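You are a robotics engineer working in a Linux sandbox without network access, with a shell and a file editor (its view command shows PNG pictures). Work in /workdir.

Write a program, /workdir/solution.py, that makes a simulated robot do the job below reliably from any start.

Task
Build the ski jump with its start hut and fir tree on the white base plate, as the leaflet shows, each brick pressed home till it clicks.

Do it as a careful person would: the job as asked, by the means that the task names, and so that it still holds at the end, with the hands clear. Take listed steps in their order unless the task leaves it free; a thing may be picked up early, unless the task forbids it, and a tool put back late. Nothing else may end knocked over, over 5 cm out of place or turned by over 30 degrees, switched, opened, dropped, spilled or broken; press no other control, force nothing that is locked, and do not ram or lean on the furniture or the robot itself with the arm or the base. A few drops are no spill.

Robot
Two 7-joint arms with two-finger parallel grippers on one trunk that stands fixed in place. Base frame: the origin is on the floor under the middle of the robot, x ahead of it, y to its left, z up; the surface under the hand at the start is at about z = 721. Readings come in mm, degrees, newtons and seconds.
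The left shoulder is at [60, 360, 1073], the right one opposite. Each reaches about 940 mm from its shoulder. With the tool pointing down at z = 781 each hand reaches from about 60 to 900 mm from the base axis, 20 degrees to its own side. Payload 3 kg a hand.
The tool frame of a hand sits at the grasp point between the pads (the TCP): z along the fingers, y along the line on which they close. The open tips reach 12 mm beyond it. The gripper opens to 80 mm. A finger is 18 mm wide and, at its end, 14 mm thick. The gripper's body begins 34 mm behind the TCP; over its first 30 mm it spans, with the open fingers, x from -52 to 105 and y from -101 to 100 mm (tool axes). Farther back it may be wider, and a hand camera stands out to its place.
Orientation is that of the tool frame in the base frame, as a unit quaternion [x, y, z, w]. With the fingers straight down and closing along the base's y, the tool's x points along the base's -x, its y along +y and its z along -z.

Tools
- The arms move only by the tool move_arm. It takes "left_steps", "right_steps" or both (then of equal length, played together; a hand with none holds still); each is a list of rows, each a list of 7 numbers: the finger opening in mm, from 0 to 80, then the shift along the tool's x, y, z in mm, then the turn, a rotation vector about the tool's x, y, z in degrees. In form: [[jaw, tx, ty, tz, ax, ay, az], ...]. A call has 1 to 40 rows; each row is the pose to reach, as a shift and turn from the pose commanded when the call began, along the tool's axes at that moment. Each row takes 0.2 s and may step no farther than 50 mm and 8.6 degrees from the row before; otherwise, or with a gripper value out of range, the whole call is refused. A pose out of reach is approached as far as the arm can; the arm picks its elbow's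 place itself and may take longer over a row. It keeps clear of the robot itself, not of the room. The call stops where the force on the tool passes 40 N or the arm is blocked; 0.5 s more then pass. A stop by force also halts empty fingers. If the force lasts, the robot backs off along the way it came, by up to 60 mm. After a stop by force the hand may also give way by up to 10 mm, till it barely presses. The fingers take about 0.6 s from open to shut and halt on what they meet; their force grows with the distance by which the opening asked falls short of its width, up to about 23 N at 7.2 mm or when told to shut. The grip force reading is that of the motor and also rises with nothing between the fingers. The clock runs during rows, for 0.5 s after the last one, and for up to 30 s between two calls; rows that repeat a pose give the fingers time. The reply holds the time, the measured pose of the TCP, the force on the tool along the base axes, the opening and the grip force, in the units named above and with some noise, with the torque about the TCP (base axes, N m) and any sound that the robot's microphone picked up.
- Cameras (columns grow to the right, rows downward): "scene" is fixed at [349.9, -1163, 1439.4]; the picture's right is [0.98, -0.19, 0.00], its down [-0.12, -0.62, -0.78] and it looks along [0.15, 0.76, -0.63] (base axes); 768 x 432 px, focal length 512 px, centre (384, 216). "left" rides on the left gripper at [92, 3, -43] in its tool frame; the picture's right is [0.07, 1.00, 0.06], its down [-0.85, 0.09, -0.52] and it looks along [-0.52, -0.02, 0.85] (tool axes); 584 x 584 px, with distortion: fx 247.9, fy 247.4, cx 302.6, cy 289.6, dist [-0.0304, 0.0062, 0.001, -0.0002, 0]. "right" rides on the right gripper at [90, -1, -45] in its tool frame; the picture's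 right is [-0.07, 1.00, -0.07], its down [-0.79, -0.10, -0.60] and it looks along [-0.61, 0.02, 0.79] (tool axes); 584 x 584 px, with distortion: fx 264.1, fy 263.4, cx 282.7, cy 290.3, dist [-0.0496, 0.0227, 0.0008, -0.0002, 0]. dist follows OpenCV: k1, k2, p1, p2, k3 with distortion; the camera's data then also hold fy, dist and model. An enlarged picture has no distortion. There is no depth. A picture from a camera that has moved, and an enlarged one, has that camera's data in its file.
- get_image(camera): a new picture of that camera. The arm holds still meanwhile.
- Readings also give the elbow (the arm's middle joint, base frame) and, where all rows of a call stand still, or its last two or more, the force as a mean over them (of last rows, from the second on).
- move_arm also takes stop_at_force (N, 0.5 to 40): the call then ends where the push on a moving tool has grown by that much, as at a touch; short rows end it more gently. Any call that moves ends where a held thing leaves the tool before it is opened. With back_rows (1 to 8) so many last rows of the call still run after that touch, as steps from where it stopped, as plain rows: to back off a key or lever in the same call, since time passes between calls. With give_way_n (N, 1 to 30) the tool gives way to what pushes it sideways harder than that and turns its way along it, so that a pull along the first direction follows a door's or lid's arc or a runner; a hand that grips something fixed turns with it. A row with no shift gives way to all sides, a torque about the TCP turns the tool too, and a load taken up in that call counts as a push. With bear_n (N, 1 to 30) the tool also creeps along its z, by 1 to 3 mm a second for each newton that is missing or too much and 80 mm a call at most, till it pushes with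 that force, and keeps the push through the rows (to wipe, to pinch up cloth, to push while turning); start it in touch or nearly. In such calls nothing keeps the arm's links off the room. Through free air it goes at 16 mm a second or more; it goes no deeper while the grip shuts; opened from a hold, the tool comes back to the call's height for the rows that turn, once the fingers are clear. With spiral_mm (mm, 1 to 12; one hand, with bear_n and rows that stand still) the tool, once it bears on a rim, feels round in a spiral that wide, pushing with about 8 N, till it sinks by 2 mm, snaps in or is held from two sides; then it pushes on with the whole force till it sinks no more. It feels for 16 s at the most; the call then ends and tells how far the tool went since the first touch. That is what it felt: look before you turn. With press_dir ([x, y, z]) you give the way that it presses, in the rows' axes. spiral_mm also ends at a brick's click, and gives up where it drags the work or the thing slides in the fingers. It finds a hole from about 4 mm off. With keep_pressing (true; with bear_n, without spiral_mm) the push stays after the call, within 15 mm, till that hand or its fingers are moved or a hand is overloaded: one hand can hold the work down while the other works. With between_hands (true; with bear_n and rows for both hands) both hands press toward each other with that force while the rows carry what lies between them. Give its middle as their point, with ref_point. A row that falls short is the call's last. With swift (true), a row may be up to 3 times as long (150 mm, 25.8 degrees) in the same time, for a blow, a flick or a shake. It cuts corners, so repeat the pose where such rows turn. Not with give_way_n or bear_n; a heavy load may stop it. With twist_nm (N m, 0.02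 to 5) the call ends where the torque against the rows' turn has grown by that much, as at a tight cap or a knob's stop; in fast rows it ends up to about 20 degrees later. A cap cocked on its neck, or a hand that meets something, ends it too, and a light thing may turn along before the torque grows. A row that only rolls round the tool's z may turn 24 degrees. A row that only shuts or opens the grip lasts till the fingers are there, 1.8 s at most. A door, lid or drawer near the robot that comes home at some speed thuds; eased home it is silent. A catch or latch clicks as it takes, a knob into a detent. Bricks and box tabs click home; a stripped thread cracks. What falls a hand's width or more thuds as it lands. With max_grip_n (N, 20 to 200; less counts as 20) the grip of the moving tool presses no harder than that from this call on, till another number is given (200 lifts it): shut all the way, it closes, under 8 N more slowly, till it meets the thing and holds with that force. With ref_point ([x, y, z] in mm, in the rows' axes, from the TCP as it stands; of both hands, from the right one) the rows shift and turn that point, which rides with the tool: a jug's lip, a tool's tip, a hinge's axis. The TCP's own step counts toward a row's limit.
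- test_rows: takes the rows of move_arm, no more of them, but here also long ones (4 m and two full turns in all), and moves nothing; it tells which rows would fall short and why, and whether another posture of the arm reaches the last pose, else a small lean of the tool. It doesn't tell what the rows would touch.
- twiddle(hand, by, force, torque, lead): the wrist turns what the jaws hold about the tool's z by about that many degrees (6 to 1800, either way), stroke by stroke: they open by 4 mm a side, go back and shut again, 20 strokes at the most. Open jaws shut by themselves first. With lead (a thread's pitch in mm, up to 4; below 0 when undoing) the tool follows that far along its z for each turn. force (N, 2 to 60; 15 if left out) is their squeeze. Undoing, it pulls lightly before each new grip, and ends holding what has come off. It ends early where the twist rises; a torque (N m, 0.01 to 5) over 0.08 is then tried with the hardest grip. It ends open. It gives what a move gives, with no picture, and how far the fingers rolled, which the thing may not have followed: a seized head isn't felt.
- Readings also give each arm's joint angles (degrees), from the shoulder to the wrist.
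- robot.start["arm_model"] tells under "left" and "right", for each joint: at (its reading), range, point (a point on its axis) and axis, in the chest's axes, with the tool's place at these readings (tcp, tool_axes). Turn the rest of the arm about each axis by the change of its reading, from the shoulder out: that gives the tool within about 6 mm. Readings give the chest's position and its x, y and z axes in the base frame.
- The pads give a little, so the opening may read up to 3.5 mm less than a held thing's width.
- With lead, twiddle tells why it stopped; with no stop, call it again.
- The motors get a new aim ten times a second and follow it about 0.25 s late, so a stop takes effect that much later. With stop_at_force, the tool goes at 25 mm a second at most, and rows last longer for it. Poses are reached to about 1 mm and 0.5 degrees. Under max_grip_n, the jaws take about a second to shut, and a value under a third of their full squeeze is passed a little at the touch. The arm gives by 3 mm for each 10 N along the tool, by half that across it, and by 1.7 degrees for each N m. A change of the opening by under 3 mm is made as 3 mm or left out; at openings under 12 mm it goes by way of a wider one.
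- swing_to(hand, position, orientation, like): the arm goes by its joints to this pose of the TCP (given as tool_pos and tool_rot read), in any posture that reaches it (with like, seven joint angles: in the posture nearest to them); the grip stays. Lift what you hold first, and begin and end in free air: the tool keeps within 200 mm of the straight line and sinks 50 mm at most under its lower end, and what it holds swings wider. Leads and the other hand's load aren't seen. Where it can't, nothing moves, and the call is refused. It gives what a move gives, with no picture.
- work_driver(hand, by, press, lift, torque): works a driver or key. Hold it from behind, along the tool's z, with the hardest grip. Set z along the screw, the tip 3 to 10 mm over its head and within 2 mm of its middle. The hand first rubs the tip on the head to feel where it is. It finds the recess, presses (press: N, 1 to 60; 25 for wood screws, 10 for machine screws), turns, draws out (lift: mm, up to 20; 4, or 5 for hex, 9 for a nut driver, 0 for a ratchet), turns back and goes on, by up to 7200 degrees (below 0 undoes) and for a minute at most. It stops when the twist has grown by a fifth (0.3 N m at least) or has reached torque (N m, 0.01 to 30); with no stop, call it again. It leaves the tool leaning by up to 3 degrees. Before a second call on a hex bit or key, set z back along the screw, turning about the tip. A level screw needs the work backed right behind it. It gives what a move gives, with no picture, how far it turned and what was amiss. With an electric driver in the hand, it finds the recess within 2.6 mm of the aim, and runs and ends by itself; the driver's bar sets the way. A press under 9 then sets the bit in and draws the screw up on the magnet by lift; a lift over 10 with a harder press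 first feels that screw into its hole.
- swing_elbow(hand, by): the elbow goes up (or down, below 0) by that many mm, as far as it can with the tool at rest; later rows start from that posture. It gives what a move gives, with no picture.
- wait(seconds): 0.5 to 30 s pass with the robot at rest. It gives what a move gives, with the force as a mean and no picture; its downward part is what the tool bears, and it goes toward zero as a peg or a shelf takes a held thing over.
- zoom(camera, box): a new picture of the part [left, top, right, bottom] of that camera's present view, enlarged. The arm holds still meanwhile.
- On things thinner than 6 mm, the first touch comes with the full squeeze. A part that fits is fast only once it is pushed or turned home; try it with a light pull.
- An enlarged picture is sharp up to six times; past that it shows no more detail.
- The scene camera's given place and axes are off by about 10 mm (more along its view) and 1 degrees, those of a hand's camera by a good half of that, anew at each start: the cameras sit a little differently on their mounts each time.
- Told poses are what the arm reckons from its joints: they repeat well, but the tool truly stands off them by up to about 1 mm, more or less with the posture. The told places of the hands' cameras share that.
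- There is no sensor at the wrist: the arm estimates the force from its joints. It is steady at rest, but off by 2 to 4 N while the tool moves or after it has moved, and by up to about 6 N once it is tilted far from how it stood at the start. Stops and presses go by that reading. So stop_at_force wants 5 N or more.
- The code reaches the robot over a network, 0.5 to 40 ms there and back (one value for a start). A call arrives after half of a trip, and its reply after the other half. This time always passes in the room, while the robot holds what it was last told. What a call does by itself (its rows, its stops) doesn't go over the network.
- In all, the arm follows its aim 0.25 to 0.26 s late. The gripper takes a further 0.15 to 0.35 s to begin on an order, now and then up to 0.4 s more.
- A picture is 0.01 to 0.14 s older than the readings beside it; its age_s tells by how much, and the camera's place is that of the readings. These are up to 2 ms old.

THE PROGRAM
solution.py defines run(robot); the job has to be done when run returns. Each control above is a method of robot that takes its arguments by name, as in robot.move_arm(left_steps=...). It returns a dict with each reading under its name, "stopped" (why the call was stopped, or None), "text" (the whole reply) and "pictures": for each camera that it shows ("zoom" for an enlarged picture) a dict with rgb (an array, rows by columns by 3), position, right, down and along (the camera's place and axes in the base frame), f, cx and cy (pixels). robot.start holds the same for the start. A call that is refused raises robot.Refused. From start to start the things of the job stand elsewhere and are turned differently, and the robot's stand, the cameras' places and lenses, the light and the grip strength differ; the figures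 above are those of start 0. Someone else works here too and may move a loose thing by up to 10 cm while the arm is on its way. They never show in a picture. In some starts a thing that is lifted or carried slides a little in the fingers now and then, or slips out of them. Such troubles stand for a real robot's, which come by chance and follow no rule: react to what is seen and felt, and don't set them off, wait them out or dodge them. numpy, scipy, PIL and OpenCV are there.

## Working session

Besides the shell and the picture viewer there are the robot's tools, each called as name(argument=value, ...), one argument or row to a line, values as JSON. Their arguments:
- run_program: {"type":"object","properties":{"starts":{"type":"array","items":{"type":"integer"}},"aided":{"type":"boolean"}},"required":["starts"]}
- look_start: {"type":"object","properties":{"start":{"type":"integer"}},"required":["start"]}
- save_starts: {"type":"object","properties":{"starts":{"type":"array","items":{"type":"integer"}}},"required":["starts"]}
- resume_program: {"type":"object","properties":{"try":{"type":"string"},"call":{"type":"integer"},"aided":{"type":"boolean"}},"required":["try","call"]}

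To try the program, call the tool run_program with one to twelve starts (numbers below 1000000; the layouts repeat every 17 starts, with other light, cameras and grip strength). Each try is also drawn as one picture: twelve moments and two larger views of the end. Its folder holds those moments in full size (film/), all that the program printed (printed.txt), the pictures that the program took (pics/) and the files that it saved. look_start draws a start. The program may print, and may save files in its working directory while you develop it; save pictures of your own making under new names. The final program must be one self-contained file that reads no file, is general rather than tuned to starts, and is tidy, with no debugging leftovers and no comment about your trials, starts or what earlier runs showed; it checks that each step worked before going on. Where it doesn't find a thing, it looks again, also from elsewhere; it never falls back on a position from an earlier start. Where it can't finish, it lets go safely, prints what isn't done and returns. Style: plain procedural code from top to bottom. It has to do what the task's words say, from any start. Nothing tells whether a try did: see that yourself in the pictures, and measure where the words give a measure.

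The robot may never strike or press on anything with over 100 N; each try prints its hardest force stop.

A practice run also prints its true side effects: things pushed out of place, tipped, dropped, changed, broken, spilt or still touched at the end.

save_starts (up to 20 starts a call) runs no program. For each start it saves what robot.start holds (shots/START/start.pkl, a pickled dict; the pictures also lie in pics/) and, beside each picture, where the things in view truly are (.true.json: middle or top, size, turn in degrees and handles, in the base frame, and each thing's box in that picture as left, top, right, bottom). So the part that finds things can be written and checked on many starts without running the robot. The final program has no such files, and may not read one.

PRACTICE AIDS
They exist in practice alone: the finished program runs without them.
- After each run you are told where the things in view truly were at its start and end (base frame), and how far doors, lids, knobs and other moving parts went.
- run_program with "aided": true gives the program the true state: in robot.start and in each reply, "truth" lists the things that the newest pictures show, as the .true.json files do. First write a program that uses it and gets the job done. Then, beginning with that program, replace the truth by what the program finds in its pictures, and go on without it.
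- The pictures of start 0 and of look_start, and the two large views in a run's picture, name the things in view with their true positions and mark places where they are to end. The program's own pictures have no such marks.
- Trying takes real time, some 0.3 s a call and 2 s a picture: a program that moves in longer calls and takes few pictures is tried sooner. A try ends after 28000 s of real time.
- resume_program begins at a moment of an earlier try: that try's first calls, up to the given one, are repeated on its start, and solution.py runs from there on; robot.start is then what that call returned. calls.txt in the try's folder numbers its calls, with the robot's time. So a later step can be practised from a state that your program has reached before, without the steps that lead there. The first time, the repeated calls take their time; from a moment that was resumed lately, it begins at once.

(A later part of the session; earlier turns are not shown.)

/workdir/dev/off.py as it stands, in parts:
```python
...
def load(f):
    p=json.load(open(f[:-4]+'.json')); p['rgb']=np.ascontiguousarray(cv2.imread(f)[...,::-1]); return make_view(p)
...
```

View /workdir/runs/030_start106/film.png

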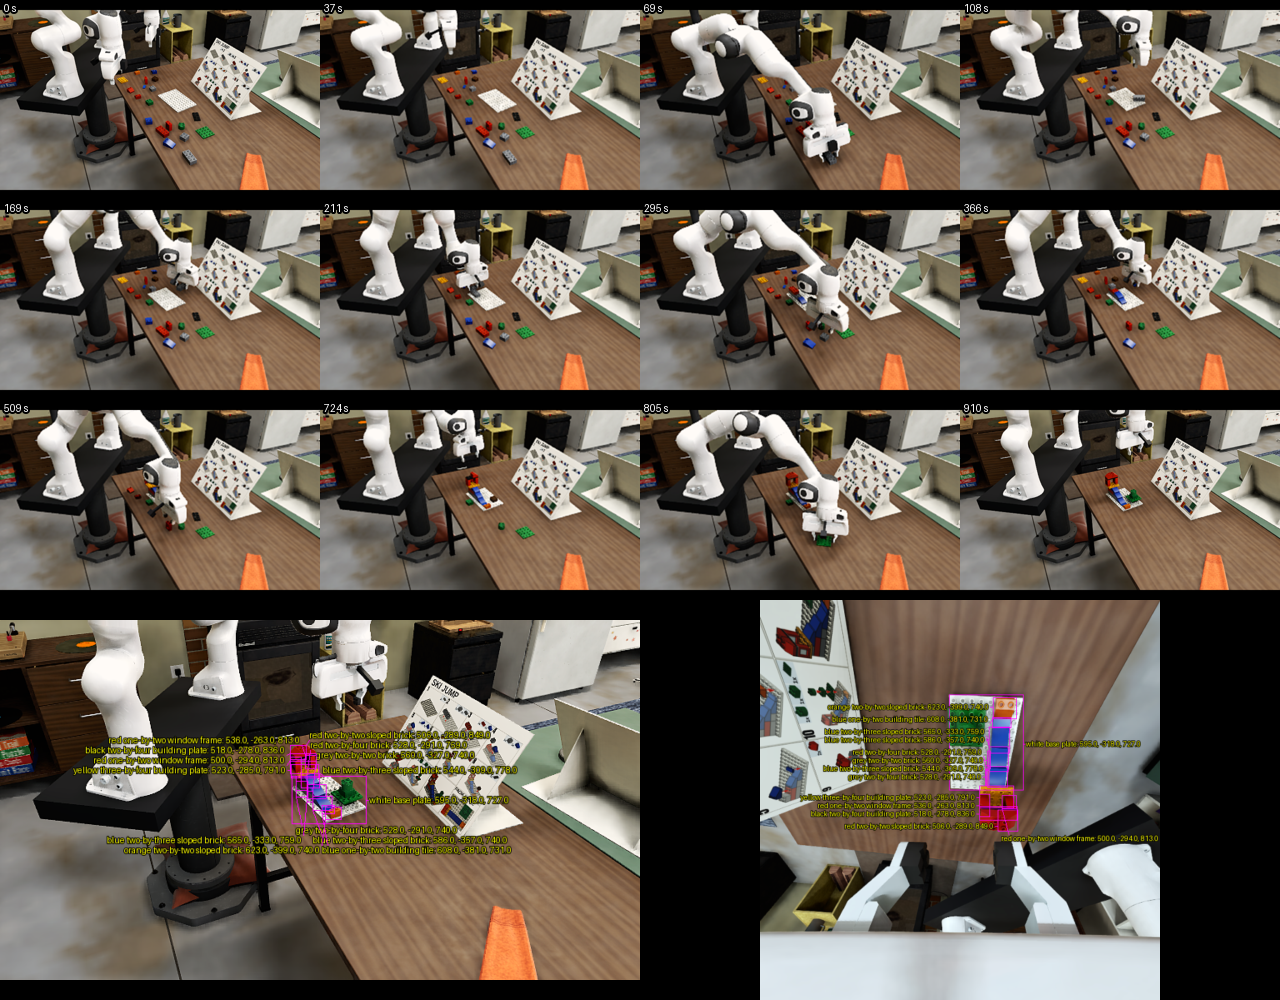

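```bash
cd /workdir && cp -r src bak/src_030 && awk 'length>120 && !/#D$/ {print FILENAME": "FNR": "length": "$0}' src/p*.py; python - <<'E'
import json,glob,numpy as np
for s in range(17):
    fs=glob.glob(f'/workdir/shots/{s}/pics/*.true.json')
    T={}
    for f in fs:
        d=json.load(open(f))
        items=d if isinstance(d,list) else d.get('things',d)
        for it in items:
            p=it.get('middle') or it.get('top')
            T[(it['name'],tuple(np.round(p)))]=(it['name'],np.array(p),it.get('size'))
    L=list(T.values())
    isb=lambda n:any(w in n for w in('brick','plate','tile','window frame'))
    P=np.array([p for n,p,z in L if isb(n)])
    print(s,len(P),[(n,int(np.linalg.norm(P[:,:2]-p[:2],axis=1).min()),np.round(z).tolist() if z else z) for n,p,z in L if not isb(n) and np.linalg.norm(P[:,:2]-p[:2],axis=1).min()<400 and 'leaflet' not in n])
E
```

```text
src/p2.py: 83: 127:             change = -np.linalg.solve(weighted @ slopes + (trust + 0.05) * np.eye(len(axes)), weighted @ error + trust * drift)
src/p4.py: 7: 122:                          ((-210, 0), (210, 0), (210, 300), (-210, 300))], np.cross(X, CARD_UP), -0.1, 0, 6)[0], solids=[])
src/p4.py: 14: 121:     lit = cv2.morphologyEx(cv2.GaussianBlur(view["rgb"].astype(np.float32), (0, 0), 1), cv2.MORPH_CLOSE, np.ones((9, 9)))
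src/p4.py: 219: 124:     return [other for other in job["loose"] if sunk_in(piece, parts_of([other]), 3) or sunk_in(other, parts_of([piece]), 3)]
src/p4.py: 292: 121:     one_stud_off = [fit([view], job["model"], T @ level(*shift), UPRIGHT, [0.4], screens) for shift in PITCH * circle(4)]
src/p4.py: 307: 123:         fits = [fit([view], job["model"], guess["T"] @ level(yaw=0 if guess["T"][:, 0] @ last[:, 0] > 0 else 180), UPRIGHT)
src/p5.py: 52: 121:                 grasps.append(dict(piece=piece, G=level(yaw=turn) @ G, held=inv(G), width=width, jaw=room[0], cost=cost))
src/p5.py: 85: 126:         for tilt, shift, rise in product((0, 15, 25, 35, 45, -12, -20, -27), (0, end, -end), (1.5, 4, 7, 10, 14, 20, 27, 35)):
src/p5.py: 104: 122:     return cheapest(islice((dict(grasp, jaw=room[0], cost=grasp["cost"] + room[1]) for grasp, room in rooms if room), 40))
src/p6.py: 111: 124:     T, score, _ = best_of(fit([view], alone(step[1]), plate @ raised(seat, rise), ANY, (1.5, 1, 0.6, 0.5), model_parts(job))
src/p6.py: 179: 121:                lens=start["pictures"]["right"], fix=np.eye(4), table=ROUGH_TABLE, model=[], easel=[], loose=[], trail=[])AttributeError: 'NoneType' object has no attribute 'rint'

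The above exception was the direct cause of the following exception:

Traceback (most recent call last):
  File "<stdin>", line 10, in <module>
TypeError: loop of ufunc does not support argument 0 of type NoneType which has no callable rint method
```

run_program(
  starts=[103,105,108,109,110,111,112,113,115,116,118],
)

```text
start 103: the program ran to its end; ended at 1082 s after 592 calls; force stops 0; side effects: none; picture: runs/031_start103/film.png
truly, at the start (base frame, mm): white base plate middle [625.0, -280.0, 730.0], turned 139.0 degrees; grey two-by-four brick middle [363.0, -89.0, 737.0], turned 115.0 degrees; grey two-by-two brick middle [452.0, -278.0, 737.0], turned 144.0 degrees; blue two-by-three sloped brick middle [797.0, -569.0, 737.0], turned -114.0 degrees; red two-by-four brick middle [389.0, -33.0, 737.0], turned -46.0 degrees; blue two-by-three sloped brick middle [673.0, -496.0, 737.0], turned 131.0 degrees; grey two-by-two brick middle [537.0, -36.0, 737.0], turned 152.0 degrees; blue two-by-three sloped brick middle [709.0, -574.0, 737.0], turned -37.0 degrees; blue one-by-two building tile middle [475.0, -133.0, 728.0], turned -49.0 degrees; orange two-by-two sloped brick middle [847.0, -454.0, 737.0], turned 156.0 degrees; yellow three-by-four building plate middle [926.0, -470.0, 730.0], turned -45.0 degrees; red one-by-two window frame middle [657.0, -434.0, 746.0], turned -49.0 degrees; red one-by-two window frame middle [506.0, -85.0, 746.0], turned 138.0 degrees; black two-by-four building plate middle [303.0, -111.0, 730.0], turned -66.0 degrees; brown two-by-two brick middle [456.0, -22.0, 737.0], turned -26.0 degrees; red two-by-two sloped brick middle [525.0, -174.0, 737.0], turned 127.0 degrees
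truly, at the end (base frame, mm): white base plate middle [624.0, -279.0, 730.0], turned 140.0 degrees; grey two-by-four brick middle [554.0, -262.0, 743.0], turned -40.0 degrees; grey two-by-two brick middle [591.0, -293.0, 743.0], turned 50.0 degrees; blue two-by-three sloped brick middle [621.0, -319.0, 743.0], turned -40.0 degrees; red two-by-four brick middle [554.0, -262.0, 762.0], turned 140.0 degrees; blue two-by-three sloped brick middle [597.0, -299.0, 762.0], turned -40.0 degrees; grey two-by-two brick middle [542.0, -252.0, 782.0], turned 140.0 degrees; blue two-by-three sloped brick middle [709.0, -574.0, 737.0], turned -37.0 degrees; blue one-by-two building tile middle [591.0, -249.0, 739.0], turned -146.0 degrees; orange two-by-two sloped brick middle [847.0, -454.0, 737.0], turned 156.0 degrees; yellow three-by-four building plate middle [926.0, -470.0, 730.0], turned -45.0 degrees; red one-by-two window frame middle [657.0, -434.0, 746.0], turned -49.0 degrees; red one-by-two window frame middle [506.0, -85.0, 746.0], turned 138.0 degrees; black two-by-four building plate middle [303.0, -111.0, 730.0], turned -66.0 degrees; brown two-by-two brick middle [456.0, -22.0, 737.0], turned -26.0 degrees; red two-by-two sloped brick middle [525.0, -174.0, 737.0], turned 127.0 degrees

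start 105: the program ran to its end; ended at 861 s after 682 calls; force stops 0; side effects: none; picture: runs/031_start105/film.png
truly, at the start (base frame, mm): white base plate middle [656.0, -310.0, 723.0], turned 138.0 degrees; grey two-by-four brick middle [448.0, 43.0, 730.0], turned 149.0 degrees; grey two-by-two brick middle [666.0, -492.0, 730.0], turned 178.0 degrees; blue two-by-three sloped brick middle [773.0, -396.0, 730.0], turned -134.0 degrees; red two-by-four brick middle [362.0, -36.0, 730.0], turned -44.0 degrees; blue two-by-three sloped brick middle [457.0, -112.0, 730.0], turned 143.0 degrees; grey two-by-two brick middle [898.0, -533.0, 730.0], turned 168.0 degrees; blue two-by-three sloped brick middle [713.0, -549.0, 730.0], turned -38.0 degrees; blue one-by-two building tile middle [367.0, -102.0, 721.0], turned -61.0 degrees; orange two-by-two sloped brick middle [404.0, -192.0, 730.0], turned 120.0 degrees; yellow three-by-four building plate middle [840.0, -341.0, 723.0], turned -41.0 degrees; red one-by-two window frame middle [723.0, -456.0, 739.0], turned -65.0 degrees; red one-by-two window frame middle [463.0, -24.0, 739.0], turned 113.0 degrees; black two-by-four building plate middle [302.0, -75.0, 723.0], turned -64.0 degrees; brown two-by-two brick middle [550.0, -192.0, 730.0], turned -72.0 degrees; red two-by-two sloped brick middle [570.0, -134.0, 730.0], turned 145.0 degrees
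truly, at the end (base frame, mm): white base plate middle [628.0, -292.0, 723.0], turned 140.0 degrees; grey two-by-four brick middle [559.0, -275.0, 736.0], turned -40.0 degrees; grey two-by-two brick middle [595.0, -306.0, 736.0], turned 50.0 degrees; blue two-by-three sloped brick middle [626.0, -332.0, 736.0], turned -40.0 degrees; red two-by-four brick middle [559.0, -275.0, 755.0], turned 140.0 degrees; blue two-by-three sloped brick middle [602.0, -311.0, 755.0], turned -40.0 degrees; grey two-by-two brick middle [547.0, -265.0, 775.0], turned -40.0 degrees; blue two-by-three sloped brick middle [577.0, -291.0, 775.0], turned -40.0 degrees; blue one-by-two building tile middle [650.0, -353.0, 728.0], turned -130.0 degrees; orange two-by-two sloped brick middle [669.0, -368.0, 736.0], turned 140.0 degrees; yellow three-by-four building plate middle [553.0, -270.0, 787.0], turned -130.0 degrees; red one-by-two window frame middle [531.0, -283.0, 810.0], turned -40.0 degrees; red one-by-two window frame middle [562.0, -246.0, 810.0], turned -40.0 degrees; black two-by-four building plate middle [547.0, -265.0, 832.0], turned -130.0 degrees; brown two-by-two brick middle [686.0, -299.0, 736.0], turned 140.0 degrees; red two-by-two sloped brick middle [557.0, -252.0, 845.0], turned 50.0 degrees

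start 108: the program ran to its end; ended at 774 s after 587 calls; force stops 1, the hardest at 40 N; side effects: none; picture: runs/031_start108/film.png
truly, at the start (base frame, mm): white base plate middle [563.0, -424.0, 729.0], turned 152.0 degrees; grey two-by-four brick middle [796.0, -765.0, 735.0], turned 153.0 degrees; grey two-by-two brick middle [561.0, -237.0, 735.0], turned 79.0 degrees; blue two-by-three sloped brick middle [399.0, -199.0, 735.0], turned 110.0 degrees; red two-by-four brick middle [501.0, -178.0, 735.0], turned -22.0 degrees; blue two-by-three sloped brick middle [687.0, -667.0, 735.0], turned 139.0 degrees; grey two-by-two brick middle [439.0, -280.0, 735.0], turned 114.0 degrees; blue two-by-three sloped brick middle [633.0, -622.0, 735.0], turned 176.0 degrees; blue one-by-two building tile middle [354.0, -213.0, 727.0], turned -65.0 degrees; orange two-by-two sloped brick middle [648.0, -715.0, 735.0], turned 125.0 degrees; yellow three-by-four building plate middle [803.0, -642.0, 729.0], turned 123.0 degrees; red one-by-two window frame middle [527.0, -579.0, 745.0], turned -61.0 degrees; red one-by-two window frame middle [450.0, -97.0, 745.0], turned 104.0 degrees; black two-by-four building plate middle [293.0, -181.0, 729.0], turned -49.0 degrees; brown two-by-two brick middle [361.0, -131.0, 735.0], turned -53.0 degrees; red two-by-two sloped brick middle [568.0, -634.0, 735.0], turned 136.0 degrees
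truly, at the end (base frame, mm): white base plate middle [546.0, -416.0, 729.0], turned 148.0 degrees; grey two-by-four brick middle [475.0, -409.0, 742.0], turned -32.0 degrees; grey two-by-two brick middle [461.0, -401.0, 780.0], turned 58.0 degrees; blue two-by-three sloped brick middle [522.0, -439.0, 761.0], turned -32.0 degrees; red two-by-four brick middle [475.0, -409.0, 761.0], turned 148.0 degrees; blue two-by-three sloped brick middle [495.0, -422.0, 780.0], turned -32.0 degrees; grey two-by-two brick middle [516.0, -434.0, 742.0], turned -122.0 degrees; blue two-by-three sloped brick middle [550.0, -455.0, 742.0], turned -32.0 degrees; blue one-by-two building tile middle [577.0, -472.0, 733.0], turned 59.0 degrees; orange two-by-two sloped brick middle [597.0, -485.0, 742.0], turned 148.0 degrees; yellow three-by-four building plate middle [468.0, -405.0, 793.0], turned 58.0 degrees; red one-by-two window frame middle [473.0, -381.0, 815.0], turned -32.0 degrees; red one-by-two window frame middle [448.0, -422.0, 815.0], turned -32.0 degrees; black two-by-four building plate middle [461.0, -401.0, 838.0], turned -122.0 degrees; brown two-by-two brick middle [604.0, -413.0, 742.0], turned -32.0 degrees; red two-by-two sloped brick middle [469.0, -388.0, 851.0], turned 59.0 degrees

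start 109: the program ran to its end; ended at 676 s after 529 calls; force stops 0; side effects: none; picture: runs/031_start109/film.png
truly, at the start (base frame, mm): white base plate middle [678.0, -286.0, 724.0], turned 116.0 degrees; grey two-by-four brick middle [477.0, -12.0, 730.0], turned -1.0 degrees; grey two-by-two brick middle [698.0, -611.0, 730.0], turned 160.0 degrees; blue two-by-three sloped brick middle [661.0, -557.0, 730.0], turned -164.0 degrees; red two-by-four brick middle [373.0, -111.0, 730.0], turned -41.0 degrees; blue two-by-three sloped brick middle [661.0, -468.0, 730.0], turned 149.0 degrees; grey two-by-two brick middle [824.0, -607.0, 730.0], turned 126.0 degrees; blue two-by-three sloped brick middle [520.0, -211.0, 730.0], turned -69.0 degrees; blue one-by-two building tile middle [406.0, -253.0, 722.0], turned -82.0 degrees; orange two-by-two sloped brick middle [457.0, -187.0, 730.0], turned 120.0 degrees; yellow three-by-four building plate middle [906.0, -447.0, 724.0], turned 7.0 degrees; red one-by-two window frame middle [568.0, -453.0, 740.0], turned -87.0 degrees; red one-by-two window frame middle [507.0, -154.0, 740.0], turned 155.0 degrees; black two-by-four building plate middle [319.0, -164.0, 724.0], turned -36.0 degrees; brown two-by-two brick middle [502.0, -364.0, 730.0], turned 0.0 degrees; red two-by-two sloped brick middle [463.0, -277.0, 730.0], turned 111.0 degrees
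truly, at the end (base frame, mm): white base plate middle [668.0, -286.0, 724.0], turned 115.0 degrees; grey two-by-four brick middle [611.0, -242.0, 736.0], turned -65.0 degrees; grey two-by-two brick middle [632.0, -286.0, 736.0], turned 26.0 degrees; blue two-by-three sloped brick middle [636.0, -293.0, 756.0], turned -64.0 degrees; red two-by-four brick middle [612.0, -242.0, 756.0], turned -65.0 degrees; blue two-by-three sloped brick middle [622.0, -264.0, 775.0], turned -65.0 degrees; grey two-by-two brick middle [605.0, -228.0, 775.0], turned -65.0 degrees; blue two-by-three sloped brick middle [649.0, -322.0, 737.0], turned -65.0 degrees; blue one-by-two building tile middle [663.0, -351.0, 728.0], turned -154.0 degrees; orange two-by-two sloped brick middle [673.0, -372.0, 736.0], turned 115.0 degrees; yellow three-by-four building plate middle [608.0, -235.0, 788.0], turned -155.0 degrees; red one-by-two window frame middle [627.0, -217.0, 810.0], turned -65.0 degrees; red one-by-two window frame middle [583.0, -238.0, 810.0], turned 115.0 degrees; black two-by-four building plate middle [605.0, -228.0, 833.0], turned -155.0 degrees; brown two-by-two brick middle [717.0, -316.0, 736.0], turned 25.0 degrees; red two-by-two sloped brick middle [620.0, -221.0, 845.0], turned 25.0 degrees

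start 110: the program ran to its end; ended at 849 s after 646 calls; force stops 1, the hardest at 40 N; side effects: none; picture: runs/031_start110/film.png
truly, at the start (base frame, mm): white base plate middle [709.0, -298.0, 733.0], turned 113.0 degrees; grey two-by-four brick middle [908.0, -593.0, 740.0], turned 116.0 degrees; grey two-by-two brick middle [694.0, -520.0, 740.0], turned 125.0 degrees; blue two-by-three sloped brick middle [527.0, -256.0, 740.0], turned 112.0 degrees; red two-by-four brick middle [478.0, -22.0, 740.0], turned -51.0 degrees; blue two-by-three sloped brick middle [776.0, -529.0, 740.0], turned -154.0 degrees; grey two-by-two brick middle [636.0, -162.0, 740.0], turned 123.0 degrees; blue two-by-three sloped brick middle [730.0, -591.0, 740.0], turned -34.0 degrees; blue one-by-two building tile middle [481.0, -125.0, 731.0], turned -45.0 degrees; orange two-by-two sloped brick middle [527.0, -93.0, 740.0], turned 166.0 degrees; yellow three-by-four building plate middle [926.0, -405.0, 733.0], turned -159.0 degrees; red one-by-two window frame middle [815.0, -477.0, 749.0], turned -46.0 degrees; red one-by-two window frame middle [571.0, -169.0, 749.0], turned 119.0 degrees; black two-by-four building plate middle [398.0, -57.0, 733.0], turned -58.0 degrees; brown two-by-two brick middle [891.0, -501.0, 740.0], turned -45.0 degrees; red two-by-two sloped brick middle [474.0, -300.0, 740.0], turned 126.0 degrees
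truly, at the end (base frame, mm): white base plate middle [702.0, -298.0, 733.0], turned 113.0 degrees; grey two-by-four brick middle [648.0, -252.0, 746.0], turned -67.0 degrees; grey two-by-two brick middle [666.0, -296.0, 746.0], turned 23.0 degrees; blue two-by-three sloped brick middle [657.0, -274.0, 785.0], turned -67.0 degrees; red two-by-four brick middle [648.0, -251.0, 766.0], turned -67.0 degrees; blue two-by-three sloped brick middle [669.0, -303.0, 766.0], turned -67.0 degrees; grey two-by-two brick middle [642.0, -237.0, 785.0], turned -67.0 degrees; blue two-by-three sloped brick middle [682.0, -333.0, 746.0], turned -67.0 degrees; blue one-by-two building tile middle [694.0, -362.0, 738.0], turned 23.0 degrees; orange two-by-two sloped brick middle [704.0, -384.0, 746.0], turned 113.0 degrees; yellow three-by-four building plate middle [645.0, -244.0, 798.0], turned 23.0 degrees; red one-by-two window frame middle [664.0, -227.0, 820.0], turned -67.0 degrees; red one-by-two window frame middle [620.0, -246.0, 820.0], turned 113.0 degrees; black two-by-four building plate middle [642.0, -236.0, 842.0], turned -157.0 degrees; brown two-by-two brick middle [750.0, -330.0, 746.0], turned -67.0 degrees; red two-by-two sloped brick middle [657.0, -230.0, 855.0], turned 23.0 degrees

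start 111: the program ran to its end; ended at 729 s after 551 calls; force stops 1, the hardest at 40 N; side effects: none; picture: runs/031_start111/film.png
truly, at the start (base frame, mm): white base plate middle [620.0, -327.0, 732.0], turned 173.0 degrees; grey two-by-four brick middle [356.0, -126.0, 738.0], turned 144.0 degrees; grey two-by-two brick middle [560.0, -122.0, 738.0], turned 131.0 degrees; blue two-by-three sloped brick middle [857.0, -664.0, 738.0], turned -46.0 degrees; red two-by-four brick middle [501.0, -5.0, 738.0], turned 121.0 degrees; blue two-by-three sloped brick middle [626.0, -555.0, 738.0], turned 145.0 degrees; grey two-by-two brick middle [814.0, -590.0, 738.0], turned 146.0 degrees; blue two-by-three sloped brick middle [716.0, -568.0, 738.0], turned 60.0 degrees; blue one-by-two building tile middle [388.0, -256.0, 730.0], turned -51.0 degrees; orange two-by-two sloped brick middle [456.0, -365.0, 738.0], turned 144.0 degrees; yellow three-by-four building plate middle [904.0, -541.0, 732.0], turned 40.0 degrees; red one-by-two window frame middle [758.0, -537.0, 748.0], turned -54.0 degrees; red one-by-two window frame middle [500.0, -135.0, 748.0], turned 127.0 degrees; black two-by-four building plate middle [273.0, -136.0, 732.0], turned -44.0 degrees; brown two-by-two brick middle [424.0, -132.0, 738.0], turned -74.0 degrees; red two-by-two sloped brick middle [493.0, -196.0, 738.0], turned 108.0 degrees
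truly, at the end (base frame, mm): white base plate middle [615.0, -332.0, 732.0], turned 174.0 degrees; grey two-by-four brick middle [548.0, -356.0, 745.0], turned -6.0 degrees; grey two-by-two brick middle [596.0, -362.0, 745.0], turned 84.0 degrees; blue two-by-three sloped brick middle [572.0, -359.0, 783.0], turned -6.0 degrees; red two-by-four brick middle [548.0, -357.0, 764.0], turned -6.0 degrees; blue two-by-three sloped brick middle [604.0, -363.0, 764.0], turned -6.0 degrees; grey two-by-two brick middle [532.0, -355.0, 783.0], turned 84.0 degrees; blue two-by-three sloped brick middle [636.0, -366.0, 745.0], turned -6.0 degrees; blue one-by-two building tile middle [667.0, -370.0, 736.0], turned 84.0 degrees; orange two-by-two sloped brick middle [691.0, -372.0, 745.0], turned 174.0 degrees; yellow three-by-four building plate middle [540.0, -356.0, 796.0], turned -96.0 degrees; red one-by-two window frame middle [535.0, -331.0, 818.0], turned -6.0 degrees; red one-by-two window frame middle [530.0, -379.0, 818.0], turned 174.0 degrees; black two-by-four building plate middle [532.0, -355.0, 841.0], turned -96.0 degrees; brown two-by-two brick middle [667.0, -305.0, 745.0], turned -6.0 degrees; red two-by-two sloped brick middle [534.0, -339.0, 854.0], turned 84.0 degrees

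start 112: the program ran to its end; ended at 656 s after 509 calls; force stops 0; side effects: none; picture: runs/031_start112/film.png
truly, at the start (base frame, mm): white base plate middle [677.0, -219.0, 723.0], turned 136.0 degrees; grey two-by-four brick middle [379.0, 11.0, 729.0], turned 158.0 degrees; grey two-by-two brick middle [461.0, -197.0, 729.0], turned 147.0 degrees; blue two-by-three sloped brick middle [446.0, 96.0, 729.0], turned -171.0 degrees; red two-by-four brick middle [399.0, -153.0, 729.0], turned 124.0 degrees; blue two-by-three sloped brick middle [903.0, -580.0, 729.0], turned 170.0 degrees; grey two-by-two brick middle [545.0, -142.0, 729.0], turned 137.0 degrees; blue two-by-three sloped brick middle [842.0, -528.0, 729.0], turned 158.0 degrees; blue one-by-two building tile middle [401.0, -82.0, 720.0], turned -15.0 degrees; orange two-by-two sloped brick middle [789.0, -463.0, 729.0], turned 171.0 degrees; yellow three-by-four building plate middle [837.0, -284.0, 723.0], turned -56.0 degrees; red one-by-two window frame middle [779.0, -370.0, 739.0], turned -73.0 degrees; red one-by-two window frame middle [532.0, -1.0, 739.0], turned 133.0 degrees; black two-by-four building plate middle [320.0, -69.0, 723.0], turned -30.0 degrees; brown two-by-two brick middle [845.0, -460.0, 729.0], turned -77.0 degrees; red two-by-two sloped brick middle [563.0, -70.0, 729.0], turned 122.0 degrees
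truly, at the end (base frame, mm): white base plate middle [670.0, -222.0, 723.0], turned 135.0 degrees; grey two-by-four brick middle [602.0, -200.0, 735.0], turned -45.0 degrees; grey two-by-two brick middle [590.0, -189.0, 774.0], turned -44.0 degrees; blue two-by-three sloped brick middle [665.0, -262.0, 736.0], turned -45.0 degrees; red two-by-four brick middle [602.0, -200.0, 755.0], turned -45.0 degrees; blue two-by-three sloped brick middle [619.0, -217.0, 774.0], turned -45.0 degrees; grey two-by-two brick middle [636.0, -234.0, 735.0], turned 45.0 degrees; blue two-by-three sloped brick middle [642.0, -240.0, 755.0], turned -44.0 degrees; blue one-by-two building tile middle [687.0, -284.0, 727.0], turned 45.0 degrees; orange two-by-two sloped brick middle [704.0, -301.0, 735.0], turned 136.0 degrees; yellow three-by-four building plate middle [596.0, -195.0, 787.0], turned -134.0 degrees; red one-by-two window frame middle [574.0, -206.0, 809.0], turned -45.0 degrees; red one-by-two window frame middle [607.0, -172.0, 809.0], turned 135.0 degrees; black two-by-four building plate middle [591.0, -189.0, 831.0], turned -134.0 degrees; brown two-by-two brick middle [727.0, -233.0, 735.0], turned -44.0 degrees; red two-by-two sloped brick middle [579.0, -200.0, 844.0], turned -135.0 degrees

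start 113: the program ran to its end; ended at 317 s after 869 calls; force stops 0; side effects: none; picture: runs/031_start113/film.png
truly, at the start (base frame, mm): white base plate middle [622.0, -359.0, 721.0], turned 152.0 degrees; grey two-by-four brick middle [709.0, -624.0, 728.0], turned -47.0 degrees; grey two-by-two brick middle [866.0, -692.0, 728.0], turned 130.0 degrees; blue two-by-three sloped brick middle [483.0, -258.0, 728.0], turned 0.0 degrees; red two-by-four brick middle [383.0, -58.0, 728.0], turned -47.0 degrees; blue two-by-three sloped brick middle [653.0, -530.0, 728.0], turned 126.0 degrees; grey two-by-two brick middle [434.0, -126.0, 728.0], turned 114.0 degrees; blue two-by-three sloped brick middle [776.0, -623.0, 728.0], turned -85.0 degrees; blue one-by-two building tile middle [433.0, -217.0, 719.0], turned -85.0 degrees; orange two-by-two sloped brick middle [572.0, -116.0, 728.0], turned 127.0 degrees; yellow three-by-four building plate middle [814.0, -490.0, 721.0], turned -73.0 degrees; red one-by-two window frame middle [693.0, -505.0, 737.0], turned -62.0 degrees; red one-by-two window frame middle [514.0, -105.0, 737.0], turned 146.0 degrees; black two-by-four building plate middle [339.0, -125.0, 721.0], turned -76.0 degrees; brown two-by-two brick middle [591.0, -192.0, 728.0], turned -27.0 degrees; red two-by-two sloped brick middle [437.0, -19.0, 728.0], turned 167.0 degrees
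truly, at the end (base frame, mm): white base plate middle [621.0, -361.0, 721.0], turned 152.0 degrees; grey two-by-four brick middle [549.0, -359.0, 734.0], turned 152.0 degrees; grey two-by-two brick middle [867.0, -691.0, 728.0], turned 130.0 degrees; blue two-by-three sloped brick middle [483.0, -258.0, 728.0], turned 0.0 degrees; red two-by-four brick middle [549.0, -359.0, 754.0], turned 152.0 degrees; blue two-by-three sloped brick middle [653.0, -530.0, 728.0], turned 126.0 degrees; grey two-by-two brick middle [592.0, -382.0, 734.0], turned 152.0 degrees; blue two-by-three sloped brick middle [627.0, -400.0, 734.0], turned -28.0 degrees; blue one-by-two building tile middle [433.0, -217.0, 719.0], turned -85.0 degrees; orange two-by-two sloped brick middle [572.0, -116.0, 728.0], turned 127.0 degrees; yellow three-by-four building plate middle [814.0, -490.0, 721.0], turned -73.0 degrees; red one-by-two window frame middle [694.0, -500.0, 737.0], turned -61.0 degrees; red one-by-two window frame middle [514.0, -105.0, 737.0], turned 146.0 degrees; black two-by-four building plate middle [339.0, -125.0, 721.0], turned -76.0 degrees; brown two-by-two brick middle [591.0, -192.0, 728.0], turned -27.0 degrees; red two-by-two sloped brick middle [437.0, -19.0, 728.0], turned 167.0 degrees

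start 115: the program ran to its end; ended at 1538 s after 880 calls; force stops 1, the hardest at 40 N; side effects: none; picture: runs/031_start115/film.png
truly, at the start (base frame, mm): white base plate middle [609.0, -373.0, 720.0], turned 117.0 degrees; grey two-by-four brick middle [522.0, -64.0, 726.0], turned -51.0 degrees; grey two-by-two brick middle [446.0, -162.0, 726.0], turned 118.0 degrees; blue two-by-three sloped brick middle [325.0, -111.0, 726.0], turned -87.0 degrees; red two-by-four brick middle [447.0, -256.0, 726.0], turned -72.0 degrees; blue two-by-three sloped brick middle [553.0, -605.0, 726.0], turned 97.0 degrees; grey two-by-two brick middle [482.0, -346.0, 726.0], turned 138.0 degrees; blue two-by-three sloped brick middle [544.0, -210.0, 726.0], turned 110.0 degrees; blue one-by-two building tile middle [391.0, -371.0, 718.0], turned -90.0 degrees; orange two-by-two sloped brick middle [770.0, -532.0, 726.0], turned 113.0 degrees; yellow three-by-four building plate middle [718.0, -577.0, 720.0], turned -53.0 degrees; red one-by-two window frame middle [553.0, -533.0, 736.0], turned -86.0 degrees; red one-by-two window frame middle [402.0, -261.0, 736.0], turned 113.0 degrees; black two-by-four building plate middle [282.0, -178.0, 720.0], turned -63.0 degrees; brown two-by-two brick middle [854.0, -735.0, 726.0], turned -75.0 degrees; red two-by-two sloped brick middle [661.0, -627.0, 726.0], turned 124.0 degrees
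truly, at the end (base frame, mm): white base plate middle [597.0, -373.0, 720.0], turned 118.0 degrees; grey two-by-four brick middle [539.0, -331.0, 733.0], turned 118.0 degrees; grey two-by-two brick middle [532.0, -317.0, 771.0], turned -62.0 degrees; blue two-by-three sloped brick middle [580.0, -409.0, 733.0], turned -62.0 degrees; red two-by-four brick middle [539.0, -331.0, 752.0], turned -62.0 degrees; blue two-by-three sloped brick middle [565.0, -380.0, 752.0], turned -62.0 degrees; grey two-by-two brick middle [561.0, -373.0, 733.0], turned -152.0 degrees; blue two-by-three sloped brick middle [550.0, -352.0, 771.0], turned -62.0 degrees; blue one-by-two building tile middle [595.0, -437.0, 724.0], turned 28.0 degrees; orange two-by-two sloped brick middle [606.0, -458.0, 733.0], turned 118.0 degrees; yellow three-by-four building plate middle [536.0, -324.0, 784.0], turned -152.0 degrees; red one-by-two window frame middle [553.0, -305.0, 806.0], turned -62.0 degrees; red one-by-two window frame middle [511.0, -328.0, 806.0], turned -62.0 degrees; black two-by-four building plate middle [532.0, -316.0, 829.0], turned -152.0 degrees; red two-by-two sloped brick middle [546.0, -309.0, 841.0], turned 28.0 degrees; red two-by-two sloped brick middle [518.0, -324.0, 842.0], turned -152.0 degrees

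start 116: the program ran to its end; ended at 747 s after 547 calls; force stops 0; side effects: none; picture: runs/031_start116/film.png
truly, at the start (base frame, mm): white base plate middle [599.0, -369.0, 728.0], turned 121.0 degrees; grey two-by-four brick middle [839.0, -716.0, 735.0], turned 153.0 degrees; grey two-by-two brick middle [492.0, -161.0, 735.0], turned 125.0 degrees; blue two-by-three sloped brick middle [449.0, -207.0, 735.0], turned 147.0 degrees; red two-by-four brick middle [454.0, -15.0, 735.0], turned -54.0 degrees; blue two-by-three sloped brick middle [393.0, -276.0, 735.0], turned 135.0 degrees; grey two-by-two brick middle [797.0, -626.0, 735.0], turned 108.0 degrees; blue two-by-three sloped brick middle [646.0, -575.0, 735.0], turned -62.0 degrees; blue one-by-two building tile middle [364.0, -158.0, 726.0], turned -108.0 degrees; orange two-by-two sloped brick middle [453.0, -301.0, 735.0], turned 122.0 degrees; yellow three-by-four building plate middle [296.0, -136.0, 728.0], turned -43.0 degrees; red one-by-two window frame middle [605.0, -521.0, 744.0], turned -36.0 degrees; red one-by-two window frame middle [433.0, -74.0, 744.0], turned 107.0 degrees; black two-by-four building plate middle [812.0, -459.0, 728.0], turned -52.0 degrees; brown two-by-two brick middle [676.0, -633.0, 735.0], turned -62.0 degrees; red two-by-two sloped brick middle [764.0, -534.0, 735.0], turned 145.0 degrees
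truly, at the end (base frame, mm): white base plate middle [597.0, -372.0, 728.0], turned 121.0 degrees; grey two-by-four brick middle [537.0, -333.0, 741.0], turned 121.0 degrees; grey two-by-two brick middle [562.0, -374.0, 741.0], turned -59.0 degrees; blue two-by-three sloped brick middle [549.0, -353.0, 780.0], turned -59.0 degrees; red two-by-four brick middle [537.0, -333.0, 760.0], turned -59.0 degrees; blue two-by-three sloped brick middle [566.0, -381.0, 760.0], turned -59.0 degrees; grey two-by-two brick middle [529.0, -319.0, 779.0], turned -59.0 degrees; blue two-by-three sloped brick middle [582.0, -408.0, 741.0], turned -59.0 degrees; blue one-by-two building tile middle [598.0, -436.0, 733.0], turned -149.0 degrees; orange two-by-two sloped brick middle [611.0, -457.0, 741.0], turned 121.0 degrees; yellow three-by-four building plate middle [533.0, -326.0, 792.0], turned -149.0 degrees; red one-by-two window frame middle [550.0, -307.0, 815.0], turned -59.0 degrees; red one-by-two window frame middle [508.0, -331.0, 815.0], turned -59.0 degrees; black two-by-four building plate middle [529.0, -319.0, 837.0], turned -149.0 degrees; red two-by-two sloped brick middle [543.0, -311.0, 850.0], turned 31.0 degrees; red two-by-two sloped brick middle [515.0, -327.0, 850.0], turned -150.0 degrees

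start 118: the program ran to its end; ended at 613 s after 474 calls; force stops 0; side effects: none; picture: runs/031_start118/film.png
truly, at the start (base frame, mm): white base plate middle [615.0, -345.0, 735.0], turned 130.0 degrees; grey two-by-four brick middle [366.0, -122.0, 741.0], turned 113.0 degrees; grey two-by-two brick middle [482.0, -354.0, 741.0], turned 138.0 degrees; blue two-by-three sloped brick middle [559.0, -196.0, 741.0], turned -47.0 degrees; red two-by-four brick middle [728.0, -771.0, 741.0], turned -65.0 degrees; blue two-by-three sloped brick middle [517.0, -517.0, 741.0], turned 95.0 degrees; grey two-by-two brick middle [702.0, -671.0, 741.0], turned 120.0 degrees; blue two-by-three sloped brick middle [585.0, -658.0, 741.0], turned -63.0 degrees; blue one-by-two building tile middle [301.0, -213.0, 732.0], turned -23.0 degrees; orange two-by-two sloped brick middle [755.0, -704.0, 741.0], turned 132.0 degrees; yellow three-by-four building plate middle [750.0, -571.0, 735.0], turned -60.0 degrees; red one-by-two window frame middle [624.0, -554.0, 751.0], turned -51.0 degrees; red one-by-two window frame middle [442.0, -133.0, 751.0], turned 116.0 degrees; black two-by-four building plate middle [278.0, -129.0, 735.0], turned -35.0 degrees; brown two-by-two brick middle [397.0, -199.0, 741.0], turned -46.0 degrees; red two-by-two sloped brick middle [368.0, -279.0, 741.0], turned 86.0 degrees
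truly, at the end (base frame, mm): white base plate middle [615.0, -348.0, 735.0], turned 129.0 degrees; grey two-by-four brick middle [550.0, -318.0, 747.0], turned -51.0 degrees; grey two-by-two brick middle [540.0, -305.0, 786.0], turned -51.0 degrees; blue two-by-three sloped brick middle [565.0, -336.0, 786.0], turned -51.0 degrees; red two-by-four brick middle [550.0, -318.0, 767.0], turned 129.0 degrees; blue two-by-three sloped brick middle [585.0, -362.0, 767.0], turned -51.0 degrees; grey two-by-two brick middle [580.0, -355.0, 747.0], turned 129.0 degrees; blue two-by-three sloped brick middle [605.0, -387.0, 747.0], turned -51.0 degrees; blue one-by-two building tile middle [625.0, -412.0, 739.0], turned 39.0 degrees; orange two-by-two sloped brick middle [640.0, -430.0, 748.0], turned 129.0 degrees; yellow three-by-four building plate middle [545.0, -311.0, 799.0], turned -141.0 degrees; red one-by-two window frame middle [559.0, -290.0, 821.0], turned -51.0 degrees; red one-by-two window frame middle [522.0, -320.0, 821.0], turned 129.0 degrees; black two-by-four building plate middle [541.0, -305.0, 843.0], turned -141.0 degrees; brown two-by-two brick middle [670.0, -365.0, 747.0], turned -51.0 degrees; red two-by-two sloped brick middle [553.0, -295.0, 856.0], turned 39.0 degrees
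```

```bash
cd /workdir; dev/ev 031
```

```text
== 031_start103
-1  missing [] 19 60.3
6 tile 240 LOST 252.8 ('tile', array([595.8, -278.6, 830.4])) True 5.5|STOP 252.8 slip r11|srch|fallen 592 -248 738 u-1 0.9 52|srch|fallen 592 -248 738 u-1 0.86 52|srch|fallen 592 -248 738 u-1 0.88 56|srch|fallen 592 -248 738 u-1 0.86 53|srch|fallen 592 -248 737 u-1 0.86 52|srch|fallen 592 -248 738 u-1 0.86 52|srch|fallen 592 -248 738 u-1 0.86 53|srch|fallen 592 -248 738 u-1 0.87 54|srch|fallen 592 -248 738 u-1 0.88 55|srch|fallen 592 -247 738 u-1 0.85 52|srch|fallen 592 -248 738 u-1 0.87 54|srch|fallen 592 -248 737 u-1 0.87 54|srch|fallen 592 -247 738 u-1 0.87 54|
== 031_start105
-1  missing [] 19 76.2
4 2x2 brick 191 put 1.0|gone round brick [816.56 -538.11]
6 tile 274 dabs 3
13 2x4 plate 474 put 1.0|dabs 28
14 2x2 slope 611 dabs 4
15 2x2 slope 645 refound [-5.44 -0.1 0 0 0 0.02] 0.61|refound [-6.81 0.06 0 0 0 -0.1] 0.61|dabs 14
18 round brick 804 srch|new round brick [817 -538 67] 0.68 113 0.68 []|fallen 818 -538 727 u1 0.71 44|The ski jump, the start hut and the fir tree are built.
== 031_start108
-1  missing [] 19 69.0
0 2x4 brick 69 put 1.0|STOP 129.9 limit r2
8 3x4 plate 318 put 1.0|dabs 7
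13 2x4 plate 500 fallen 293 -181 727 u1 0.66 84
14 2x2 slope 553 gone 2x2 slope [567.83 -634.54]|new 2x2 slope [539 -641 134] 0.57 -6 0.9 []|fallen 538 -640 733 u1 0.78 60
15 2x2 slope 599 put 1.0|refound [-19.6 -4.19 0 0 0 -1.65] 0.61|dabs 4
18 round brick 727 fallen 482 -249 733 u1 0.72 49|The ski jump, the start hut and the fir tree are built.
== 031_start109
-1  missing [] 19 57.3
18 round brick 626 put 1.0|The ski jump, the start hut and the fir tree are built.
== 031_start110
-1  missing [] 19 66.6
0 2x4 brick 66 put 1.0|put 1.0
8 3x4 plate 359 STOP 368.2 limit r1|srch|new 3x4 plate [946 -405 163] 0.75 50 0.8 []|put 1.0|gone 3x4 plate [761.77 -569.3]|new 3x4 plate [760 -578 89] 0.88 48 0.88 []|LOST 420.3 ('3x4 plate', array([649.2, -243 , 818.6])) True |STOP 420.3 slip r6|srch|fallen 650 -243 799 u1 0.84 192|put 1.0|dabs 4
18 round brick 799 put 1.0|The ski jump, the start hut and the fir tree are built.
== 031_start111
-1  missing [] 19 72.7
6 tile 245 put 1.0|STOP 268.5 touch r11|gone tile [660.11 -466.22]|new tile [660 -463 0] 0.95 -133 0.76 []|LOST 282.1 ('tile', array([659.3, -466.9, 790.2])) True 0.0|STOP 282.1 slip r3|srch|new tile [659 -459 177] 0.91 -134 0.8 []
8 3x4 plate 370 put 1.0|STOP 406.2 limit r1|srch|new 3x4 plate [676 -489 0] 0.93 43 0.85 []
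18 round brick 699 The ski jump, the start hut and the fir tree are built.
== 031_start112
-1  missing [] 19 60.2
2 2x4 brick 120 dabs 4
5 2x3 slope 212 put 1.0|dabs 4
7 2x3 slope 299 put 1.0|STOP 318.7 touch r12
16 4x4 plate 544 put 1.0|put 1.0
18 round brick 630 The ski jump, the start hut and the fir tree are built.
== 031_start113
-1  missing [] 19 69.4
4 2x2 brick 184 STOP 191.3 stopped in row 11 (right hand): the arm was blocked (forear r11|STOP 198.3 stopped in row 14 (right hand): the arm was blocked (forear r14|STOP 205.2 stopped in row 13 (right hand): the arm was blocked; the co r13|STOP 211.7 stopped in row 13 (right hand): the arm was blocked; the co r13|STOP 218.4 stopped in row 13 (right hand): the arm was blocked; the co r13|STOP 226.3 stopped in row 1 (right hand): the arm was blocked; the com r1|srch|new 2x2 brick [867 -692 40] 0.84 -145 0.13 []|put 1.0|STOP 271.2 stopped in row 1 (right hand): the arm wa
== 031_start115
-1  missing [] 19 65.9
7 2x3 slope 266 seated 4
11 window 439 LOST 450.5 ('window', array([497.8, -319.6, 832.2])) True 21|STOP 450.5 slip r5|srch|new window [524 -379 118] 0.64 13 0.18 []|new 2x2 slope [511 -185 -128] 0.54 6 0.53 []|gone window [523.99 -378.89]|srch|new window [545 -419 118] 0.68 16 0.4 []|gone window [545.15 -419.47]|srch|fallen 545 -419 726 u0 0 0|hint 577 -352 763 u-0.22 0.47 7|hint 597 -448 747 u0.02 0.45 7|srch|hint 613 -467 759 u-0.03 0.43 5|srch|new window [523 -383 118] 0.68 23 0.49 []|new window [537 -410 118] 0.63 23 0.5 []|gone window [536.63 -409.69]|gone window [522.61 -383.02]|srch|n
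12 2x2 brick 1267 put 1.0|gone 2x2 brick [732.38 -560.29]|new 2x2 brick [737 -563 58] 0.77 14 0.78 []
13 2x4 plate 1320 LOST 1334.3 ('2x4 plate', array([442.5, -265.1, 858.9])) Tru|STOP 1334.3 slip r9|srch|new 2x4 plate [416 -244 75] 0.82 20 0.09 []
15 2x2 slope 1390 put 1.0|LOST 1425.5 ('2x2 slope', array([489.7, -377.9, 874.6])) Tru|STOP 1425.5 slip r5|srch|new 2x2 slope [528 -435 -74] 0.75 0 0.92 []
16 4x4 plate 1457 STOP 1487.0 limit r1
18 round brick 1512 The ski jump, the start hut and the fir tree are built.
== 031_start116
-1  missing [] 19 67.6
5 2x3 slope 244 LOST 255.1 ('2x3 slope', array([471.9, -243.7, 793.8])) True|STOP 255.1 slip r5|srch|new 2x3 slope [465 -220 -174] 0.94 -140 0.77 []
11 window 427 LOST 445.0 ('window', array([489.3, -268.8, 865.9])) True 20|STOP 445.0 slip r18|srch|fallen 438 -257 731 u0.01 0.85 57|put 1.0
16 4x4 plate 628 put 1.0|LOST 661.0 ('4x4 plate', array([773.5, -542.5, 786.4])) True|STOP 661.0 slip r3|srch|new 4x4 plate [773 -542 -0] 0.71 133 0.67 []
18 round brick 720 The ski jump, the start hut and the fir tree are built.
== 031_start118
-1  missing [] 19 62.9
2 2x4 brick 125 dabs 3
18 round brick 588 The ski jump, the start hut and the fir tree are built.
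```

```bash
cd /workdir && awk '/^STEP/{n++} n>=4' runs/031_start113/printed.txt | sed 's/  */ /g' | cut -c1-330 | grep -E "STEP|at \[|take|STOP|put|swu|Not" | head -40; tail -5 runs/031_start113/printed.txt | cut -c1-300
```

```text
STEP ('blue', '2x3 slope', 7.5, 2, 0, 0) 159.5
 take 2x3 slope [ 775.1 -623.37 715.91 0. 0. -84.45] twist 71 cost 1.4 jaw 46 up [ 0. 0. -1.]
 at [ 776. -623. 784.] off [ 0.4 0.5 0.2 0.2 0. -0.1] tw 71 [ -18. 61. -4. 65. 5. 54. -118.]
 at [ 627. -400. 770.] off [-0.3 -0.4 -0.2 0.2 -0.1 -0.1] tw 111 [ -10. 34. 6. 121. -7. 25. -151.]
STEP ('grey', '2x2 brick', 1, 2, 6, 0) 184.1
 take 2x2 brick [ 865.9 -692.23 715.91 0. 0. 40.06] twist 107 cost 1.74 jaw 45 up [ 0.71 0. -0.71]
 at [ 863. -688. 787.] off [ 0.3 -0.2 -0.2 0.2 -0.1 -0.1] tw 107 [ -6. 77. -28. 56. -12. 14. -123.]
 STOP 191.3 stopped in row 11 (right hand): the arm was blocked (forearm on something outside); the commanded pose is now the measured one [ 863.8 -688.3 741.7] [ 2.9 -0.8 -0.3]
 take 2x2 brick [ 866.96 -692.25 716.4 0. 0. 39.99] twist 107 cost 1.7 jaw 45 up [ 0.71 0. -0.71]
 at [ 864. -688. 787.] off [ 0.2 0.2 -0.2 0.2 -0.1 0. ] tw 107 [ -7. 77. -28. 56. -14. 14. -123.]
 STOP 198.3 stopped in row 14 (right hand): the arm was blocked (forearm on something outside); the commanded pose is now the measured one [ 864.5 -689.7 739.1] [ 1.9 -0.6 2.4]
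 take 2x2 brick [ 867.01 -692.31 716.25 0. 0. 40.01] twist 107 cost 1.7 jaw 45 up [ 0.71 0. -0.71]
 at [ 864. -688. 787.] off [ 0.1 -0. -0. 0. 0.1 0. ] tw 107 [ -7. 77. -27. 56. -15. 15. -122.]
 STOP 205.2 stopped in row 13 (right hand): the arm was blocked; the commanded pose is now the measured one [ 865. -689. 738.2] [ 3. -0.5 -0.3]
 take 2x2 brick [ 867. -692.26 716.35 0. 0. 40.04] twist 107 cost 1.7 jaw 45 up [ 0.71 0. -0.71]
 at [ 864. -688. 788.] off [ 0.2 -0.3 1. -0.1 -0. -0.3] tw 107 [ -7. 77. -27. 56. -16. 14. -121.]
 STOP 211.7 stopped in row 13 (right hand): the arm was blocked; the commanded pose is now the measured one [ 864.6 -689.4 738.4] [ 2.5 -0.2 0.4]
 take 2x2 brick [ 867.15 -692.24 716.27 0. 0. 40.03] twist 107 cost 1.7 jaw 45 up [ 0.71 0. -0.71]
 at [ 863. -688. 787.] off [-0.1 0.4 -0.1 -0.1 -0.1 -0.3] tw 107 [ -7. 77. -26. 56. -17. 14. -120.]
 STOP 218.4 stopped in row 13 (right hand): the arm was blocked; the commanded pose is now the measured one [ 865. -687.8 736.7] [3.1 0.9 0.7]
 take 2x2 brick [ 867.22 -692.4 716.29 0. 0. 40.02] twist 107 cost 1.71 jaw 45 up [ 0.71 0. -0.71]
 at [ 863. -689. 788.] off [-0.3 -0.5 1. -0.1 -0.1 -0.3] tw 107 [ -8. 76. -26. 56. -18. 15. -119.]
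 STOP 226.3 stopped in row 1 (right hand): the arm was blocked; the commanded pose is now the measured one [ 863.9 -689. 735.2] [ 2.8 -1.1 1.7]
 at [ 632. -320. 982.] off [ 0. -0.8 0.3 0.1 -0.1 -0.1] tw -4 [ 37. 16. -34. 113. 3. 61. -42.]
 at [ 745. -641. 1036.] off [-0. -0.5 -0.1 0.1 -0.1 -0.1] tw -45 [ 3. 45. -41. 67. 28. 78. -12.]
 take 2x2 brick [ 767.64 -689.03 715.91 0. 0. 59.17] twist -51 cost -0.27 jaw 45 up [-0.21 0. -0.98]
 at [ 766. -689. 786.] off [-0.3 -0.5 0.4 0.2 -0.2 -0. ] tw -51 [ -1. 65. -34. 72. 43. 42. -14.]
 at [ 782. -291. 783.] off [ 0.8 -0.6 0.3 -0.1 -0. -0.1] tw -50 [ 30. 54. -28. 90. 37. 32. -16.]
 put down [ 782.7 -290.71 715.91 0. 0. 90. ] up 1.0 [-0.21 0. -0.98]
 take 2x2 brick [ 867.39 -692.01 715.91 0. 0. 40.04] twist 107 cost 1.71 jaw 45 up [ 0.71 0. -0.71]
 at [ 864. -688. 787.] off [ 0.1 -0.4 -0. 0. -0. -0.2] tw 107 [ -6. 78. -29. 56. -11. 14. -124.]
 STOP 271.2 stopped in row 1 (right hand): the arm was blocked (hand on something outside); the commanded pose is now the measured one [ 865.9 -689.3 739.5] [1.7 0.6 3.7]
 at [ 632. -320. 980.] off [ 0.8 -0.2 -1.4 -0. 0.2 -0.1] tw -4 [ 45. 19. -42. 112. 7. 62. -45.]
 at [ 744. -642. 1036.] off [-0. -0.5 -0.4 -0. 0. 0.1] tw -45 [ 6. 47. -47. 67. 33. 79. -14.]
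Not built in: grey 2x2 brick, blue 2x3 slope, blue tile, blue 2x3 slope, yellow 3x4 plate, orange 2x2 slope, red window, red window, brown 2x2 brick, black 2x4 plate, red 2x2 slope, red 2x2 slope, green 4x4 plate, green 2x2 brick, green round brick
     at [ 744. -642. 1036.] off [-0.  -0.5 -0.4 -0.   0.   0.1] tw -45 [  6.  47. -47.  67.  33.  79. -14.]
search [ 841.39 -680.93  715.91]
   new 2x2 brick [ 868. -692.   40.] 0.85 -140 0.12 []
Not built in: grey 2x2 brick, blue 2x3 slope, blue tile, blue 2x3 slope, yellow 3x4 plate, orange 2x2 slope, red window, red window, brown 2x2 brick, black 2x4 plate, red 2x2 slope, red 2x2 slope, green 4x4 plate, green 2x2 brick, green round brick
                                                                                                                                                                                                                                                                                                            
```

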